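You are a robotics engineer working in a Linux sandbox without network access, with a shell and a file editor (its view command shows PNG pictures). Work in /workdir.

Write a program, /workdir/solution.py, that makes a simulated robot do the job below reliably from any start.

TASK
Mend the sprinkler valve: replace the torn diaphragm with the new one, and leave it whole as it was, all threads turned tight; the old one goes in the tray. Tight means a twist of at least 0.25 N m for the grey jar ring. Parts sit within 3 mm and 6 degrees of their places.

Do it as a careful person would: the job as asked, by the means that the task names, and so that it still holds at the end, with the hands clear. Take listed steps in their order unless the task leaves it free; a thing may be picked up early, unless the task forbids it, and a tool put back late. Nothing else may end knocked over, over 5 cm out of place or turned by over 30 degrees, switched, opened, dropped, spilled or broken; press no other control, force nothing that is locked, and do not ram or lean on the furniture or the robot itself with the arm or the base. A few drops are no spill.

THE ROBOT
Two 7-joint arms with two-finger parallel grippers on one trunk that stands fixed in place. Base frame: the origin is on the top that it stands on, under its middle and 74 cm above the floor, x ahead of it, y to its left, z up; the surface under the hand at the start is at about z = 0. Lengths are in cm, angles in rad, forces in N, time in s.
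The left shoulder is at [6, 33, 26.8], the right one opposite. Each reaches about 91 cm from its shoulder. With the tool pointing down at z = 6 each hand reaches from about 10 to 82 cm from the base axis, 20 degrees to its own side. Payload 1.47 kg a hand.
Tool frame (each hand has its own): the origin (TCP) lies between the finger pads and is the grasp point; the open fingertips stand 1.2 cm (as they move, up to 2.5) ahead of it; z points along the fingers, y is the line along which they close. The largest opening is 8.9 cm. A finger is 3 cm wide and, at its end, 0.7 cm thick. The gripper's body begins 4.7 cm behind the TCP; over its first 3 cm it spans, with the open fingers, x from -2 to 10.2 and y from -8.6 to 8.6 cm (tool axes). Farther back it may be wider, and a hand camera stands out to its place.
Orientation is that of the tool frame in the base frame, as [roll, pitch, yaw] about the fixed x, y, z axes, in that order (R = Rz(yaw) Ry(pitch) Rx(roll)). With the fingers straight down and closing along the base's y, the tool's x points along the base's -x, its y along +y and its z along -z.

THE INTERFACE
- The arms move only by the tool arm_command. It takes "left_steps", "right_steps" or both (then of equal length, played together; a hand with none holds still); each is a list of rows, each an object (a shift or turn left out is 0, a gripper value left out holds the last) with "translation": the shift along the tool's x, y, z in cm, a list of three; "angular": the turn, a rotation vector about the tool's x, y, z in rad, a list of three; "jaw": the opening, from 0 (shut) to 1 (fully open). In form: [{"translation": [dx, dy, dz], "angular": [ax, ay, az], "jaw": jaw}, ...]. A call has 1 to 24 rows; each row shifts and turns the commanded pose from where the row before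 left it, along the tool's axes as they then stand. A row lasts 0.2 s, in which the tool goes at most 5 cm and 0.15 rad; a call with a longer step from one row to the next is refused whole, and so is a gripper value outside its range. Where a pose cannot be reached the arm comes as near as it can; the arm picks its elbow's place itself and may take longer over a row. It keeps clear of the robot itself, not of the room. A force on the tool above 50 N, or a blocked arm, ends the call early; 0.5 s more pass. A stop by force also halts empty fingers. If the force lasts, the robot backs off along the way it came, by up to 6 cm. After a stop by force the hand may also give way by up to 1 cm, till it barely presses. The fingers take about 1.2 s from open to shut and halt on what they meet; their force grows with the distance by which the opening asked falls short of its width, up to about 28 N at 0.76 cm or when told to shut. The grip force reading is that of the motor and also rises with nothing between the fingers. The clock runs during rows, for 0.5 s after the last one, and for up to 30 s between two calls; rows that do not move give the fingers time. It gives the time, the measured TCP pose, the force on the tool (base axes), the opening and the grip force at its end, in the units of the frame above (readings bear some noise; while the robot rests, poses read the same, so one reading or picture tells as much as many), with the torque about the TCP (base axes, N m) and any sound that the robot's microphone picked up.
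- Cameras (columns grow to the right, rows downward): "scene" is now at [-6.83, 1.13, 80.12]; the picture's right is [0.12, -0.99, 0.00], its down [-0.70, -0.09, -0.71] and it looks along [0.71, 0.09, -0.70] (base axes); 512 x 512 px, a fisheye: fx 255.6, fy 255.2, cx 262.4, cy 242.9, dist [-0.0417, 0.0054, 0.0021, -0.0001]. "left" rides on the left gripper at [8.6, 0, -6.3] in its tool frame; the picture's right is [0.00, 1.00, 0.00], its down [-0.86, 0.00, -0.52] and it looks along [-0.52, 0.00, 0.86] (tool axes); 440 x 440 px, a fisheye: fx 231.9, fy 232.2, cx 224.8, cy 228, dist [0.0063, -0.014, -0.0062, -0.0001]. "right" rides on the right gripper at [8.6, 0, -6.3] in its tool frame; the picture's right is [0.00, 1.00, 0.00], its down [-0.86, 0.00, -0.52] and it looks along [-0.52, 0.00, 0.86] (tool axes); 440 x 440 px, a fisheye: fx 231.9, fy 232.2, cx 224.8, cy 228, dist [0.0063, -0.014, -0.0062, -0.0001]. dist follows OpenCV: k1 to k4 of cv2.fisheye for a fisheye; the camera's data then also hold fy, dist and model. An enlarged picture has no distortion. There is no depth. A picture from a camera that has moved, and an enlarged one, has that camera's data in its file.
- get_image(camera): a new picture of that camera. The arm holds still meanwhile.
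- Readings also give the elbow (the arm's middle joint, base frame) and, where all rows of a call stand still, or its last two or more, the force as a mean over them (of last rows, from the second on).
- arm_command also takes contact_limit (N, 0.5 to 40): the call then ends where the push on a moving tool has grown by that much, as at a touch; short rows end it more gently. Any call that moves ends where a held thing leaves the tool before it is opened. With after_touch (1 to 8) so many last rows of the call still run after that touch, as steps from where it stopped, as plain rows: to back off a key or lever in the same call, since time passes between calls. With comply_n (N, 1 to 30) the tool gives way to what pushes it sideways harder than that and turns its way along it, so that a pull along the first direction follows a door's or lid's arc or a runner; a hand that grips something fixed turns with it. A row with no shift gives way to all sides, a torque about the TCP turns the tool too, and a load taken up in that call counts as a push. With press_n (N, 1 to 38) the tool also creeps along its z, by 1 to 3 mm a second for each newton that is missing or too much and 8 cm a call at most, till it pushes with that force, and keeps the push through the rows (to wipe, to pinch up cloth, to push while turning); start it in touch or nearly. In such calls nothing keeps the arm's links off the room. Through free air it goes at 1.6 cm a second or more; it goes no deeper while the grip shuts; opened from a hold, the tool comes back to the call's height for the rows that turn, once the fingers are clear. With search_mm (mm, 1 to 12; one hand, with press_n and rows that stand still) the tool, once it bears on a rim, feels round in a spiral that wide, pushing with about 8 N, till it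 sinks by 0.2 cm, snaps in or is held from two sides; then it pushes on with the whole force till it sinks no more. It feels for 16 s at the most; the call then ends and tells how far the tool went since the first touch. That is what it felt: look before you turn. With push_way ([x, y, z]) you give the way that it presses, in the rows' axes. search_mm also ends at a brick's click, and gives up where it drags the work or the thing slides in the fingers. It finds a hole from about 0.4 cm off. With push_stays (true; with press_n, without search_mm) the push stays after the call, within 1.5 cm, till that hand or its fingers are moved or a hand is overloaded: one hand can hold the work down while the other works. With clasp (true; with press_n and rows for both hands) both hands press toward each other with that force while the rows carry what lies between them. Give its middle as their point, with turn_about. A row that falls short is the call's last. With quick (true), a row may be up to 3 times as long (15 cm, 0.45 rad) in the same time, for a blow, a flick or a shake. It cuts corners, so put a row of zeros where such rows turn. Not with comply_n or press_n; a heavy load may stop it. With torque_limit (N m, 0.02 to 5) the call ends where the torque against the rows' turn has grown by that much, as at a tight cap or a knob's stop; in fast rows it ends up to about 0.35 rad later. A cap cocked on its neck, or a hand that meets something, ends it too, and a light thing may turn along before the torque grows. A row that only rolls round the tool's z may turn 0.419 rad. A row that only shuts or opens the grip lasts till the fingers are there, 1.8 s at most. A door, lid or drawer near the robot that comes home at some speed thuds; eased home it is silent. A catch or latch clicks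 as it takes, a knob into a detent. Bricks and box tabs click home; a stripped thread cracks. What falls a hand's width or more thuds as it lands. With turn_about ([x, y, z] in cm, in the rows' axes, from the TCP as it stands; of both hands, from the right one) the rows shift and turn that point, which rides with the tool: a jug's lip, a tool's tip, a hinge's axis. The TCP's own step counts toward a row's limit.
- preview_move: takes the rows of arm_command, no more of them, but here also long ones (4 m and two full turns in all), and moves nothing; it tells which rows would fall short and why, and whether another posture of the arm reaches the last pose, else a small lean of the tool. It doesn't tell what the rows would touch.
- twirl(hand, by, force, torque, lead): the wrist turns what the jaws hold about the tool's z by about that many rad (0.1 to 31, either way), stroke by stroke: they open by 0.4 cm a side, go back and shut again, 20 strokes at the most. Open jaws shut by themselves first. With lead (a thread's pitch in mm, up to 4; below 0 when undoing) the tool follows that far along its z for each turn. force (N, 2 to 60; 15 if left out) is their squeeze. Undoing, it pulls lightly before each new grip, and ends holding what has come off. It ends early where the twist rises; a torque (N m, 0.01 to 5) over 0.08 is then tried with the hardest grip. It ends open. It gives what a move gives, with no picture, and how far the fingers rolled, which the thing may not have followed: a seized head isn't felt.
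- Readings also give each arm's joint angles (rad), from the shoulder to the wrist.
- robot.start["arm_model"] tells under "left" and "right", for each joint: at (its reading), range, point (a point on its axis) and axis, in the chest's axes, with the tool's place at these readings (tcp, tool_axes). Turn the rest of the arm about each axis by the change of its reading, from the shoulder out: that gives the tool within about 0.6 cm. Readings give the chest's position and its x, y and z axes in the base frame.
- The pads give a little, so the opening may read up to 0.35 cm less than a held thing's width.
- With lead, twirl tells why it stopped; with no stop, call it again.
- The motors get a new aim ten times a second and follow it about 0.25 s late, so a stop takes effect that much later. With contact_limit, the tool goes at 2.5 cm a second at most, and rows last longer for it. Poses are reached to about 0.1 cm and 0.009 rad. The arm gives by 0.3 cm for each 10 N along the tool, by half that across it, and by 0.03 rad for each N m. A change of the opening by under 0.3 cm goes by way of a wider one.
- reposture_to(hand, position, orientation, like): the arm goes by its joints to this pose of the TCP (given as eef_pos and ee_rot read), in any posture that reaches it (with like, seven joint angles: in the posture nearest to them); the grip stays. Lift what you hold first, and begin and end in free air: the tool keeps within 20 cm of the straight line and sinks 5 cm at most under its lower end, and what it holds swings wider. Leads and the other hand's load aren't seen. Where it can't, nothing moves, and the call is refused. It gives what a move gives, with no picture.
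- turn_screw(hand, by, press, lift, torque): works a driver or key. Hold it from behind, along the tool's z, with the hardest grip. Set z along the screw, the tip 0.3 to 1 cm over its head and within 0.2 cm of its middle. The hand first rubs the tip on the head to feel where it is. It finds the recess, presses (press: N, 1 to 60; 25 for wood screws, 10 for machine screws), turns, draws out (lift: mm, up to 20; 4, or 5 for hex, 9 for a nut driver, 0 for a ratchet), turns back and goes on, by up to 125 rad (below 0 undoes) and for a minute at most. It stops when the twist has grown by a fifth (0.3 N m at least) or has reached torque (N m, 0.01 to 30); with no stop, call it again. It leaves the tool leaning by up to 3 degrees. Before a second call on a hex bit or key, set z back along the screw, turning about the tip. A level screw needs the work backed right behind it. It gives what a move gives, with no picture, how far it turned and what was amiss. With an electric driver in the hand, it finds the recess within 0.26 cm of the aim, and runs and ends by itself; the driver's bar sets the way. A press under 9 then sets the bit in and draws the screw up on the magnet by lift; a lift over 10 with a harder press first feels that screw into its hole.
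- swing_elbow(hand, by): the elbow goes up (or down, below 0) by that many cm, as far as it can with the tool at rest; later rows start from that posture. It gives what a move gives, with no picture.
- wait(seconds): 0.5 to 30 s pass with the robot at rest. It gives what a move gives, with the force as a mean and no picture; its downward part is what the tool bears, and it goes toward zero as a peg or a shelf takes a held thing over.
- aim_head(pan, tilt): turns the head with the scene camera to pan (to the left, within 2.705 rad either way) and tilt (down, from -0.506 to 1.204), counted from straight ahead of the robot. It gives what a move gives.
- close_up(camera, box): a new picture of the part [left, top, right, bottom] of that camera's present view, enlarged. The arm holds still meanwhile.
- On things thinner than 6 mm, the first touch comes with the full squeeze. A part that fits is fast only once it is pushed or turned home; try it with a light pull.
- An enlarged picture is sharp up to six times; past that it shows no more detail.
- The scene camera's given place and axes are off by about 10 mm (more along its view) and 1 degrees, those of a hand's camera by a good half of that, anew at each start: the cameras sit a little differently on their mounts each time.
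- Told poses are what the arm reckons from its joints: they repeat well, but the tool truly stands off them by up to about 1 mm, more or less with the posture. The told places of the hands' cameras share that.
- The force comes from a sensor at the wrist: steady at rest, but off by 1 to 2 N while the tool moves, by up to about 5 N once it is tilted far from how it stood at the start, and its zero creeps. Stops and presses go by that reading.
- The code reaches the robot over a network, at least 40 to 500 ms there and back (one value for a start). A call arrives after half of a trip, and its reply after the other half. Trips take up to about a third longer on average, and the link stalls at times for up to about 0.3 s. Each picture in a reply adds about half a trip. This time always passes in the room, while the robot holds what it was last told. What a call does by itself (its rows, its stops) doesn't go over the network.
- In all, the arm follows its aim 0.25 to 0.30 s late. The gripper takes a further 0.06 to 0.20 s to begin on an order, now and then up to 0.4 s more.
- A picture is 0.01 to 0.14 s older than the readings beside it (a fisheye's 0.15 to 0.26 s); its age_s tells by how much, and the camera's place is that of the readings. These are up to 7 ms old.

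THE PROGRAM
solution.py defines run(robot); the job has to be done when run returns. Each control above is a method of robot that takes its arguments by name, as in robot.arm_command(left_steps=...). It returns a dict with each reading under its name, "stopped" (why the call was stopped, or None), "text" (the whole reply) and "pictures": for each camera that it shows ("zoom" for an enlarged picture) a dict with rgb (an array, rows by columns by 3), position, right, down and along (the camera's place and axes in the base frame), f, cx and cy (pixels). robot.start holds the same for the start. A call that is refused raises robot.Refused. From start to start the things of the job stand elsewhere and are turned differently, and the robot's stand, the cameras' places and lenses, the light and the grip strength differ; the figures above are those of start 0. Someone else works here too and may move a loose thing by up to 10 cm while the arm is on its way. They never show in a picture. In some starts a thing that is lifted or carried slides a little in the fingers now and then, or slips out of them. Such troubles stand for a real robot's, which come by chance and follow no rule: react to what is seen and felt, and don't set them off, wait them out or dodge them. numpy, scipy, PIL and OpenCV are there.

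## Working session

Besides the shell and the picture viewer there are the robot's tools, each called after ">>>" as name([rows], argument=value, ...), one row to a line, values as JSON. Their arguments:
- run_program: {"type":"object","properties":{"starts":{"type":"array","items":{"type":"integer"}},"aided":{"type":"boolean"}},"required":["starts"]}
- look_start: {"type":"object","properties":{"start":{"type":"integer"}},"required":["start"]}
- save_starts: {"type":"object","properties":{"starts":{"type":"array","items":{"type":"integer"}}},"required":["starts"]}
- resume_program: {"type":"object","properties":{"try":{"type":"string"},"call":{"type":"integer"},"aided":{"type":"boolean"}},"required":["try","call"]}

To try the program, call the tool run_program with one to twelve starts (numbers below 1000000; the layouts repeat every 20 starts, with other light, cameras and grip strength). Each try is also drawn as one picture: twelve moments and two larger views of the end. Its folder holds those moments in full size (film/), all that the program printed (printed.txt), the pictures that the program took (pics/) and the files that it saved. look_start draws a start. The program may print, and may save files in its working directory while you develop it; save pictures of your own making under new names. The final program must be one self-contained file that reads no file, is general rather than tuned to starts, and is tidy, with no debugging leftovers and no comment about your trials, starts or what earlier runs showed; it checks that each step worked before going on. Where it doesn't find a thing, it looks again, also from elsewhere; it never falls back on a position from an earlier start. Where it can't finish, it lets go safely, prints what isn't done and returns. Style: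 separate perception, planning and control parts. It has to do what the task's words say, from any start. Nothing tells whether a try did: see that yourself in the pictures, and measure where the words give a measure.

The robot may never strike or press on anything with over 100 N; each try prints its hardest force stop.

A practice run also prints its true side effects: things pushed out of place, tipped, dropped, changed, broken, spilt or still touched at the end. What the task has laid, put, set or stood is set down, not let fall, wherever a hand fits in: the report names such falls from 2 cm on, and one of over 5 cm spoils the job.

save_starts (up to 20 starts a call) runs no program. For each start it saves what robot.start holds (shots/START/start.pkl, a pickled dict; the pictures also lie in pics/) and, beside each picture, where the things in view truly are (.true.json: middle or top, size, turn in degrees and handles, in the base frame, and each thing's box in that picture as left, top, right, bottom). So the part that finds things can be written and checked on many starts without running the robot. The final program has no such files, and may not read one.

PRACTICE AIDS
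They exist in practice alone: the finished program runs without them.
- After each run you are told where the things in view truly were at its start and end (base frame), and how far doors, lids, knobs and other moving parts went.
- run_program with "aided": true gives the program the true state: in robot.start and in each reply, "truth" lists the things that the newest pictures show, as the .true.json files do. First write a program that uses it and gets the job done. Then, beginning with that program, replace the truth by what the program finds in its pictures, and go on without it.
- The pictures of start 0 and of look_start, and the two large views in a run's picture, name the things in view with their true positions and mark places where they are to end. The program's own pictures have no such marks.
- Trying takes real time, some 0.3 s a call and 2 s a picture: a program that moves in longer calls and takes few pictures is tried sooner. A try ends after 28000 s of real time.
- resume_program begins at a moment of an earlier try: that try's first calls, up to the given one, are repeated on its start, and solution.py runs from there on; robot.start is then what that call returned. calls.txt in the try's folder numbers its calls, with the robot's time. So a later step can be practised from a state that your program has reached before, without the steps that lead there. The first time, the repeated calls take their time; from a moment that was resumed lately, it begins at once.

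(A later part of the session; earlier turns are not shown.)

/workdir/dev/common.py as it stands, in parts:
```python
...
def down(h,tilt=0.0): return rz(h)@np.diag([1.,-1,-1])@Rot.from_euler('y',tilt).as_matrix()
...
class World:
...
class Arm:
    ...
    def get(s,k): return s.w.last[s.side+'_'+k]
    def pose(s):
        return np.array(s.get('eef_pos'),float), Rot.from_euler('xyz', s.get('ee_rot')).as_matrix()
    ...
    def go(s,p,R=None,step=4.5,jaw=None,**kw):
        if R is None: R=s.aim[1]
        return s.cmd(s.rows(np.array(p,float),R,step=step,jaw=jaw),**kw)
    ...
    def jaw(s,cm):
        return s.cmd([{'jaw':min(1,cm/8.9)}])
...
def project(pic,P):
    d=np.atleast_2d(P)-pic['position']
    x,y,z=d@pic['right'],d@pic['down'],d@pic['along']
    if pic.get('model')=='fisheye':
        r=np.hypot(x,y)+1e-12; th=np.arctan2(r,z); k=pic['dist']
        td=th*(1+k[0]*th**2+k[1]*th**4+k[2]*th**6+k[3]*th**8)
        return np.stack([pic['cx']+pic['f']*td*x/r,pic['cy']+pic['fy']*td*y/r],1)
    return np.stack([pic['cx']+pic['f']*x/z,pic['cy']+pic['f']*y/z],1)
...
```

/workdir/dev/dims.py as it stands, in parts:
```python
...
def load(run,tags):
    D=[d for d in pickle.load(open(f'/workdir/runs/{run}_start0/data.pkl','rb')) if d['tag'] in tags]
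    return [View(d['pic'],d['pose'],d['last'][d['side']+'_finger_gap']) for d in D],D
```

```bash
cd /workdir
python - <<'E'
import pickle,numpy as np,json
from scipy.spatial.transform import Rotation as Rot
np.set_printoptions(suppress=True,precision=3,linewidth=200)
CAM_P=np.array([8.6,0,-6.3]); A=np.arctan2(0.5175,0.8557)
Rn=np.c_[[0,1,0],[-np.cos(A),0,-np.sin(A)],[-np.sin(A),0,np.cos(A)]]
for s in (1,2,4,5):
    D=pickle.load(open(f'runs/013_start{s}/data.pkl','rb'))[1:]
    print('start',s)
    for d in D:
        p,R=d['pose']; k=d['pic']; Rc=np.c_[k['right'],k['down'],k['along']]
        print('  world',k['position']-(p+R@CAM_P),'tool',R.T@(k['position']-p),Rot.from_matrix((R@Rn).T@Rc).as_rotvec()*1000, k['f'],k['cx'],k['cy'])
for s in range(20):
    S=pickle.load(open(f'shots/{s}/start.pkl','rb'))
    import glob
    T={}
    for f in glob.glob(f'shots/{s}/pics/*.true.json'):
        j=json.load(open(f)); j=j if isinstance(j,list) else j.get('things',j)
        for t in j: T[t['name']]=t
    g=lambda n:(T[n]['centre'][:2]+[T[n]['yaw']]) if n in T else None
    k=S['pictures']['left']; p=np.array(S['left_eef_pos']); R=Rot.from_euler('xyz',S['left_ee_rot']).as_matrix()
    print(s,g('grey jar ring'),g('new diaphragm'),g('tray'),g('valve leaflet'),R.T@(k['position']-p))
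E
```

```text
start 1
  world [-0.062  0.113  0.043] tool [ 8.48  -0.048 -6.343] [-0.905 -0.165  1.582] 1013.9 221.2 385.1
  world [-0.114  0.147  0.063] tool [ 8.621  0.184 -6.363] [0.029 0.205 1.515] 682.7 220.9 183.0
  world [-0.064  0.16   0.084] tool [ 8.727 -0.116 -6.385] [ 1.495 -1.671 -0.137] 688.1 219.2 184.5
  world [-0.042  0.099  0.046] tool [ 8.504 -0.05  -6.346] [-1.29  -1.524  1.906] 691.8 460.1 212.6
  world [-0.072  0.099  0.046] tool [ 8.481 -0.031 -6.346] [-1.266 -1.558  2.097] 591.1 222.3 134.2
start 2
  world [0.171 0.026 0.077] tool [ 8.719 -0.126 -6.377] [ 3.316  1.578 -0.285] 1012.6 216.4 387.5
  world [ 0.161 -0.012  0.073] tool [ 8.471 -0.096 -6.374] [-0.201 -0.862 -2.469] 684.5 220.8 189.7
  world [0.137 0.011 0.083] tool [ 8.656  0.125 -6.383] [0.165 2.149 0.6  ] 688.8 222.5 186.2
  world [0.167 0.001 0.051] tool [ 8.731 -0.105 -6.351] [2.279 0.548 0.605] 698.6 460.3 210.5
  world [ 0.167 -0.005  0.067] tool [ 8.734 -0.1   -6.368] [ 2.411  0.808 -0.522] 591.1 222.3 132.7
start 4
  world [-0.092 -0.108  0.063] tool [ 8.614  0.141 -6.363] [-0.925 -0.872  0.187] 1012.6 216.4 390.1
  world [-0.129 -0.134  0.043] tool [ 8.774 -0.066 -6.344] [-1.291  0.66  -0.252] 689.4 225.8 191.2
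  world [-0.089 -0.11   0.067] tool [ 8.462 -0.029 -6.367] [ 1.399 -0.695 -0.418] 682.7 220.9 184.7
  world [-0.092 -0.149  0.023] tool [ 8.643  0.17  -6.323] [-0.233 -1.377 -0.473] 697.4 463.4 214.3
  world [-0.092 -0.129  0.023] tool [ 8.628  0.156 -6.323] [-0.569 -1.356  0.07 ] 586.6 220.6 134.9
start 5
  world [-0.008  0.08   0.063] tool [ 8.56  -0.07  -6.363] [ 0.668 -1.503 -0.525] 1013.9 221.2 385.1
  world [-0.07   0.096  0.02 ] tool [ 8.578  0.117 -6.32 ] [-0.771  0.591  1.361] 688.8 219.0 186.2
  world [-0.036  0.129  0.043] tool [ 8.725 -0.047 -6.343] [1.435 0.298 2.06 ] 687.6 222.5 182.7
  world [-0.02   0.096  0.06 ] tool [ 8.542 -0.079 -6.36 ] [ 1.022 -1.983 -0.001] 698.0 460.3 208.6
  world [-0.04   0.066  0.06 ] tool [ 8.536 -0.044 -6.36 ] [ 0.889 -1.954  0.214] 585.8 220.6 131.8
0 [27.5, 11.0, -90.0] [17.5, 2.5, 87.0] [33.0, -12.5, -90.0] [53.7, 2.7, -91.0] [ 8.55   0.067 -6.35 ]
1 [32.5, 11.0, -90.0] [12.1, -5.1, -21.0] [34.1, -15.8, 171.0] [51.7, 12.8, -93.0] [ 8.7    0.154 -6.35 ]
2 [27.5, 16.0, -90.0] [8.5, 6.4, 159.0] [17.5, -6.9, 148.0] [46.4, 21.7, -80.0] [ 8.47   0.005 -6.36 ]
3 [27.5, 16.0, -90.0] [18.6, 4.8, 42.0] [33.0, -7.5, -90.0] [54.7, 20.3, -85.0] [ 8.757 -0.069 -6.347]
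4 [27.5, 11.0, -90.0] [34.6, 6.6, 142.0] [13.6, -7.9, 86.0] [52.4, 19.3, -81.0] [ 8.728 -0.115 -6.344]
5 [32.5, 21.0, -90.0] [39.7, 10.6, 137.0] [19.6, -2.8, 130.0] [55.8, 17.5, -96.0] [ 8.663  0.092 -6.323]
6 [32.5, 16.0, -90.0] [32.7, -3.4, -143.0] [21.8, -9.5, 99.0] [59.0, 14.1, -85.0] [ 8.497  0.031 -6.347]
7 [32.5, 21.0, -90.0] [24.7, 15.7, 148.0] [35.9, -2.9, 161.0] [57.3, 25.7, -95.0] [ 8.715  0.055 -6.355]
8 [22.5, 16.0, -90.0] [14.8, 2.9, -62.0] None [41.6, 25.3, -76.0] [ 8.723 -0.108 -6.353]
9 [32.5, 6.0, -90.0] [38.8, -7.5, -168.0] [21.3, -16.3, 78.0] [59.1, 0.0, -94.0] [ 8.71   0.106 -6.35 ]
10 [27.5, 11.0, -90.0] [9.2, -12.5, 19.0] [33.0, -12.5, -90.0] [48.6, 17.5, -80.0] [ 8.51  -0.081 -6.31 ]
11 [22.5, 6.0, -90.0] [10.0, 1.4, 136.0] [17.6, -17.8, 20.0] [49.9, -2.3, -90.0] [ 8.53   0.046 -6.34 ]
12 [32.5, 16.0, -90.0] [23.7, -4.3, -105.0] [36.7, -4.0, -144.0] [58.7, 2.1, -91.0] [ 8.65   0.115 -6.35 ]
13 [32.5, 6.0, -90.0] [24.1, -4.0, -27.0] [38.0, -17.5, -90.0] [59.0, -2.0, -81.0] [ 8.47 -0.01 -6.39]
14 [27.5, 11.0, -90.0] [20.6, 5.8, 32.0] [33.0, -12.5, -90.0] [48.8, 18.0, -95.0] [ 8.69   0.123 -6.35 ]
15 [27.5, 11.0, -90.0] [12.7, -0.7, 118.0] [27.3, -7.6, -164.0] [46.4, 17.6, -87.0] [ 8.597  0.145 -6.337]
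16 [22.5, 6.0, -90.0] [6.9, -12.4, 36.0] [27.5, -15.4, -117.0] [50.3, 0.2, -95.0] [ 8.62   0.127 -6.36 ]
17 [32.5, 6.0, -90.0] [21.4, -8.7, -7.0] [38.0, -17.5, -90.0] [52.3, 11.6, -90.0] [ 8.66 -0.13 -6.38]
18 [27.5, 11.0, -90.0] [11.2, -2.3, -122.0] [25.0, -15.1, 91.0] [47.2, 16.8, -86.0] [ 8.7   -0.055 -6.36 ]
19 [27.5, 16.0, -90.0] [11.7, 3.1, -30.0] [33.0, -7.5, -90.0] [54.7, 15.0, -98.0] [ 8.681 -0.126 -6.349]
```

```bash
cd /workdir; cat dev/common.py > solution.py; cat >> solution.py <<'E'
def run(robot):
    w=World(robot); L=Arm(w,'left');R=Arm(w,'right')
    p=R.pose()[0]; R.go([p[0],p[1],36]); R.go([40,-54,36],down(-0.55))
    robot.aim_head(pan=0,tilt=0.8)
    out=[]
    P=np.array([38,5,42.])
    for h,t in ((np.pi,0.7),(np.pi/2,0.0)):
      for gap in ((8.9,7.2,3.5,0) if t else (3.5,)):
        try: L.go(P,down(h,t)); 
        except Short: pass
        L.jaw(gap); w.last=robot.wait(seconds=0.8)
        k=robot.get_image(camera='scene')['pictures']['scene']; u,v=project(k,L.pose()[0]-4*L.pose()[1][:,2])[0]
        r=robot.close_up(camera='scene',box=[int(u-70),int(v-70),int(u+70),int(v+70)])
        out.append((r['pictures']['zoom'],L.pose(),L.get('finger_gap')))
    pickle.dump(out,open('hand.pkl','wb'))
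E
```

```text
(no output)
```

>>> run_program(starts=[0])

```text
start 0: the program ran to its end; ended at 39 s after 31 calls; force stops 0; side effects: none; picture: runs/019_start0/film.png
truly, at the start (base frame, cm): new diaphragm middle [17.5, 2.5, 1.6], turned 87.0 degrees; green valve bonnet middle [27.5, 11.0, 11.1], turned -90.0 degrees; grey jar ring middle [27.5, 11.0, 8.7], turned -90.0 degrees; scrap tray top [33.0, -12.5, 0.4], turned -90.0 degrees; valve leaflet middle [53.7, 2.7, 13.3], turned -91.0 degrees; tray middle [33.0, -12.5, 1.2], turned -90.0 degrees; orange grommet middle [33.0, -25.0, 1.9], turned -90.0 degrees; saddle washer middle [27.5, -25.0, 1.7], turned -90.0 degrees; washer board middle [27.5, -25.0, 0.8], turned -90.0 degrees; saddle washer middle [22.0, -25.0, 1.7], turned -90.0 degrees; saddle bolt middle [33.5, -32.5, 1.5], turned -90.0 degrees
truly, at the end (base frame, cm): new diaphragm middle [17.5, 2.5, 1.6], turned 87.0 degrees; green valve bonnet middle [27.5, 11.0, 11.1], turned -90.0 degrees; grey jar ring middle [27.5, 11.0, 8.7], turned -90.0 degrees; scrap tray top [33.0, -12.5, 0.4], turned -90.0 degrees; saddle leaflet middle [55.9, -54.0, 13.3], turned -90.0 degrees; drilled pipe middle [37.6, -54.0, 2.5], turned -90.0 degrees; pipe rest middle [37.5, -54.0, 1.1], turned -90.0 degrees; valve leaflet middle [53.7, 2.7, 13.3], turned -91.0 degrees; saddle bolt middle [33.5, -38.0, 1.5], turned -90.0 degrees; saddle bolt middle [33.5, -32.5, 1.5], turned -90.0 degrees; saddle outlet middle [22.5, -73.0, 2.2], turned -90.0 degrees; lower saddle half middle [22.5, -34.5, 1.0], turned -90.0 degrees
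```

```bash
cd /workdir; python - <<'E'
import pickle,numpy as np,cv2
from PIL import Image
D=pickle.load(open('runs/019_start0/hand.pkl','rb'))
ims=[]
for i,(k,(p,R),gap) in enumerate(D):
    a,z=np.meshgrid(np.arange(-11,11,0.05),np.arange(-15,4,0.05))
    ax=R[:,1] if i<4 else R[:,0]
    X=p+a[...,None]*ax+z[...,None]*R[:,2]; d=X-k['position']
    u=k['cx']+k['f']*(d@k['right'])/(d@k['along']); v=k['cy']+k['f']*(d@k['down'])/(d@k['along'])
    im=cv2.remap(k['rgb'],u.astype('f'),v.astype('f'),cv2.INTER_LINEAR); im=(255*(im/255)**0.6).astype(np.uint8)
    for t in range(-10,11,2): cv2.line(im,(int((t+11)*20),0),(int((t+11)*20),380),(255,255,0) if t==0 else (0,160,255),1)
    for t in range(-14,4,2): cv2.line(im,(0,int((t+15)*20)),(440,int((t+15)*20)),(255,255,0) if t==0 else (0,160,255),1)
    cv2.putText(im,str(gap),(5,20),0,0.7,(255,0,0),2)
    ims.append(im)
ims.append(ims[0]*0)
Image.fromarray(np.vstack([np.hstack(ims[:3]),np.hstack(ims[3:6])])).save('pics/a.png')
E
```

```text
(no output)
```

View /workdir/pics/a.png

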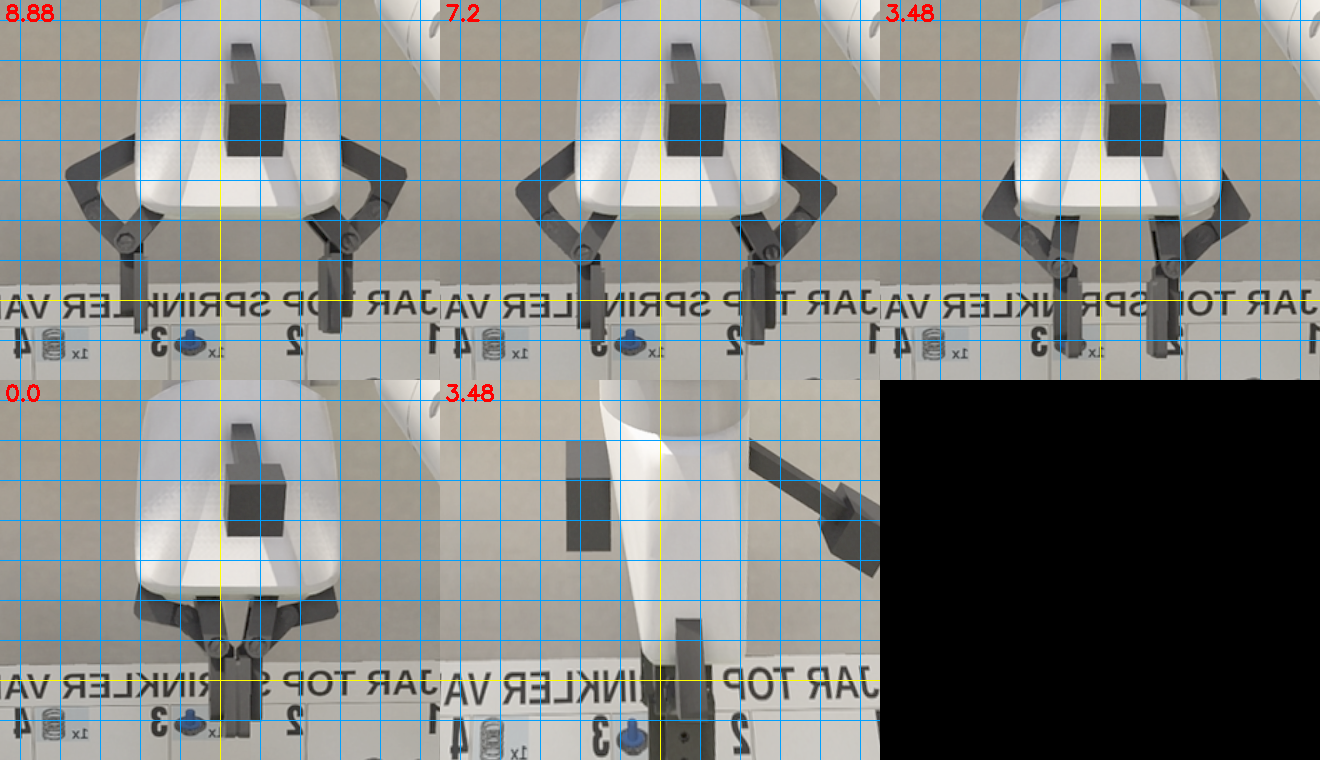

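```bash
cd /workdir
python - <<'E'
import pickle,numpy as np,cv2
from PIL import Image
ims=[]
for s in (1,5,8,11,10,2):
    d=pickle.load(open(f'runs/013_start{s}/data.pkl','rb'))[0]; k=d['pic']
    x,y=np.meshgrid(np.arange(62,-2,-0.25),np.arange(42,-42,-0.25),indexing='ij')
    X=np.stack([x,y,0*x],-1)-k['position']
    u=k['cx']+k['f']*(X@k['right'])/(X@k['along']); v=k['cy']+k['f']*(X@k['down'])/(X@k['along'])
    im=cv2.remap(k['rgb'],u.astype('f'),v.astype('f'),cv2.INTER_LINEAR)
    L=np.log(cv2.GaussianBlur(im,(0,0),0.7).astype('f')+6); R,G,B=L.transpose(2,0,1)
    gr,gb=G-R,G-B
    f=lambda a:cv2.applyColorMap(np.clip(128+a*256,0,255).astype(np.uint8),cv2.COLORMAP_JET)[...,::-1]
    ims.append(np.hstack([im,f(gr),f(gb),f(np.minimum(gr,gb))]))
Image.fromarray(np.vstack(ims)).save('pics/a.png')
E
```

```text
(no output)
```

View /workdir/pics/a.png

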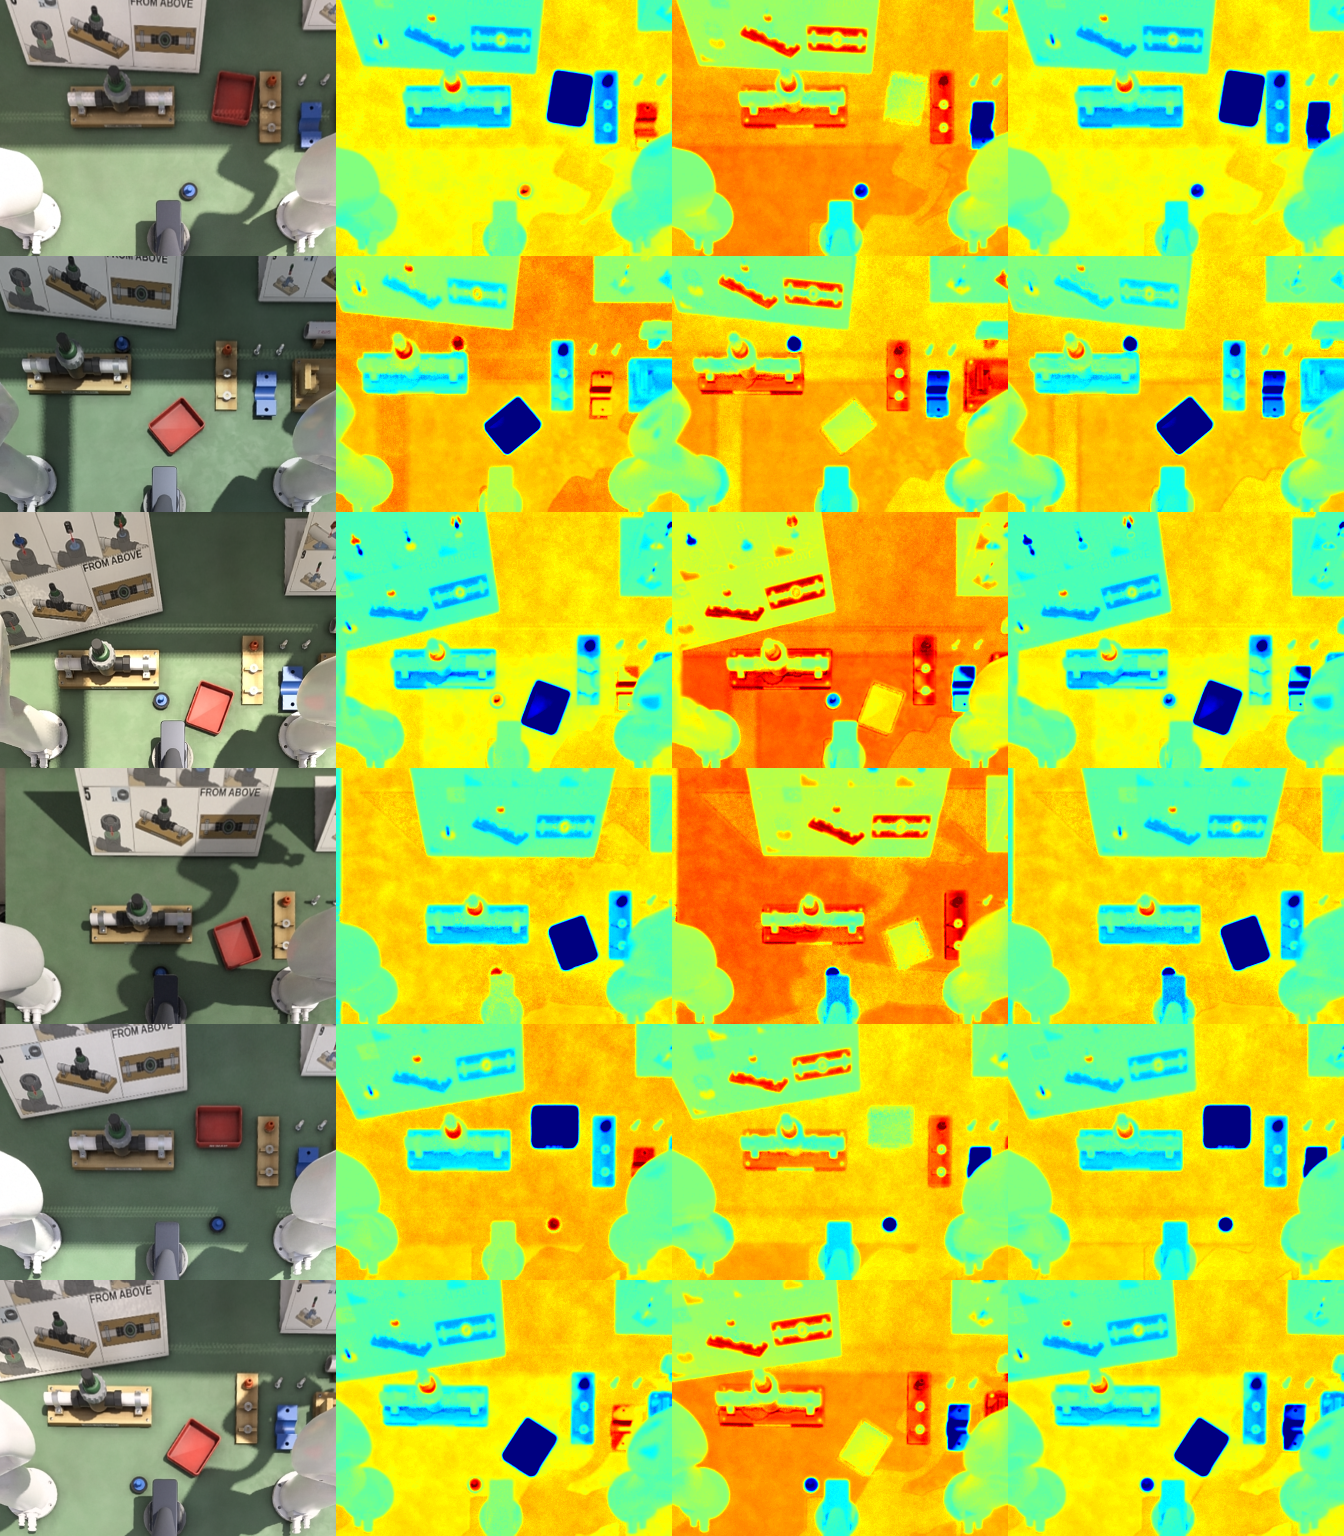

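```bash
cd /workdir; cat dev/cal3.py dev/cal4.py | cut -c1-260; python - <<'E'
import pickle,collections
for r in ('008','009','011','012','014'):
    D=pickle.load(open(f'runs/{r}_start0/data.pkl','rb')); print(r,list(collections.Counter(d['tag'] for d in D).items()))
E
```

```text
from dims import *
views,D=load('012',('a','b'))
prof=[(0,7.7),(2.75,7.7),(2.75,9.7),(1.92,9.7),(1.92,9.3),(1.65,9.3),(1.65,11.1),(1.45,11.3),(1.2,11.3),(1.2,13.8),(1.05,14),(0,14)]
st=build(prof,[3,6,9,10],[(9,12.4,13.8)]); m=np.array([-0.6984,0.1257,1.1074,-0.0034,-0.0029,0.002]); V=np.array([27.595,11.044,0])
for v,dd in zip(views,D):
    x=np.zeros(3); P,uv,n,ids=samples(v,m,[(st,V,I)],0); s,sc=shift_search(v,uv,n,16,1)
    x=least_squares(lambda x:(v.project(P+V+x,m)-uv-s).ravel(),x).x
    for rng in (4,3,2,2,1.5):
        P,uv,n,ids=samples(v,m,[(st,V+x,I)],0); d,w=match(v,uv,n,rng); q=uv+d[:,None]*n
        o=least_squares(lambda x:w*((v.project(P+V+x,m)-q)*n).sum(1),x,loss='cauchy',f_scale=.5); x=o.x
    print(dd['tag'],np.round(x,3),np.round(v.p-v.tool[0]-v.tool[1]@[8.6,0,-6.3],3),v.tool[0])
from dims import *
m=np.array([-0.6984,0.1257,1.1074,-0.0034,-0.0029,0.002]); O=np.array([0.095,0.044,-0.04])
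ims=[]
print('ring'); views,D=load('008',('ring table',))
prof=[(2.45,0),(2.75,0),(2.75,1.9),(2.65,2),(1.92,2),(1.92,1.65),(2.45,1.65)]
st,_,ps,_=fitdims(views,[O+[19.9,-8,0]]*4,prof,[0,3,4,5],[],m,fix=[(4,1),(0,1)],own=True); ims+=[draw(v,m,[(st,p,I)]) for v,p in list(zip(views,ps))[:2]]
print('bonnet'); views,D=load('008',('bonnet valve','bonnet in hand'))
prof=[(0,0),(2.05,0),(2.05,.6),(2.4,.6),(2.4,1.0),(1.65,1.0),(1.65,2.82),(1.4,3.05),(1.2,3.05),(1.2,5.5),(1.05,5.7),(0,5.7)]
st,_,ps,_=fitdims(views[:3],[O+[27.5,11,8.33]]*3,prof,[3,4,5,6,9,10],[(9,4.1,5.5),(5,1,2.8)],m,fix=[(10,1)],own=True); ims+=[draw(v,m,[(st,p,I)]) for v,p in list(zip(views,ps))[1:3]]
print('new'); views,D=load('011',('new table',))
prof=[(0,0),(1.1,0),(1.1,.9),(2.05,.9),(2.05,1.1),(1.85,1.1),(1.85,1.2),(1.7,1.2),(1.7,1.1),(1.4,1.1),(1.4,1.4),(.6,1.4),(.6,3.05),(.48,3.2),(0,3.2)]
st,_,ps,_=fitdims(views,[O+[17.5,2.5,0]]*4,prof,[3,4,6,7,9,10,11,12,13],[(11,1.4,3.05)],m,fix=[(13,1)],own=False,rngs=(5,4,3,3,2,2,2)); ims+=[draw(v,m,[(st,p,I)]) for v,p in list(zip(views,ps))[2:4]]
print('body'); views,D=load('011',('empty valve',))
prof=[(0,6),(2.4,6),(2.4,8.85),(2.38,8.9),(2.25,8.9),(2.15,8.75),(2.15,8.0),(1.75,8.0),(1.75,6.5),(0,6.5)]
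st,_,ps,_=fitdims(views,[O+[27.5,11,0]]*3,prof,[3,4,5,6,7],[(1,7.5,8.8)],m,own=False,rngs=(5,4,3,3,2,2,2)); ims+=[draw(v,m,[(st,p,I)]) for v,p in list(zip(views,ps))[0:3:2]]
sheet(ims,4,'/workdir/pics/a.png')
008 [('unscrew', 2), ('ring in hand', 1), ('ring table', 4), ('bonnet valve', 3), ('bonnet in hand', 1), ('bonnet table', 4), ('spring valve', 3)]
009 [('spring valve', 1), ('spring in hand', 2), ('spring table', 4), ('old valve', 4), ('old in hand', 1)]
011 [('old side', 2), ('valve side', 1), ('old tray', 1), ('empty valve', 3), ('new table', 4), ('new in hand', 2)]
012 [('a', 6), ('b', 6)]
014 [('dia in', 1), ('spring in', 1), ('bonnet in', 1), ('ring held', 1), ('ring on', 1)]
```

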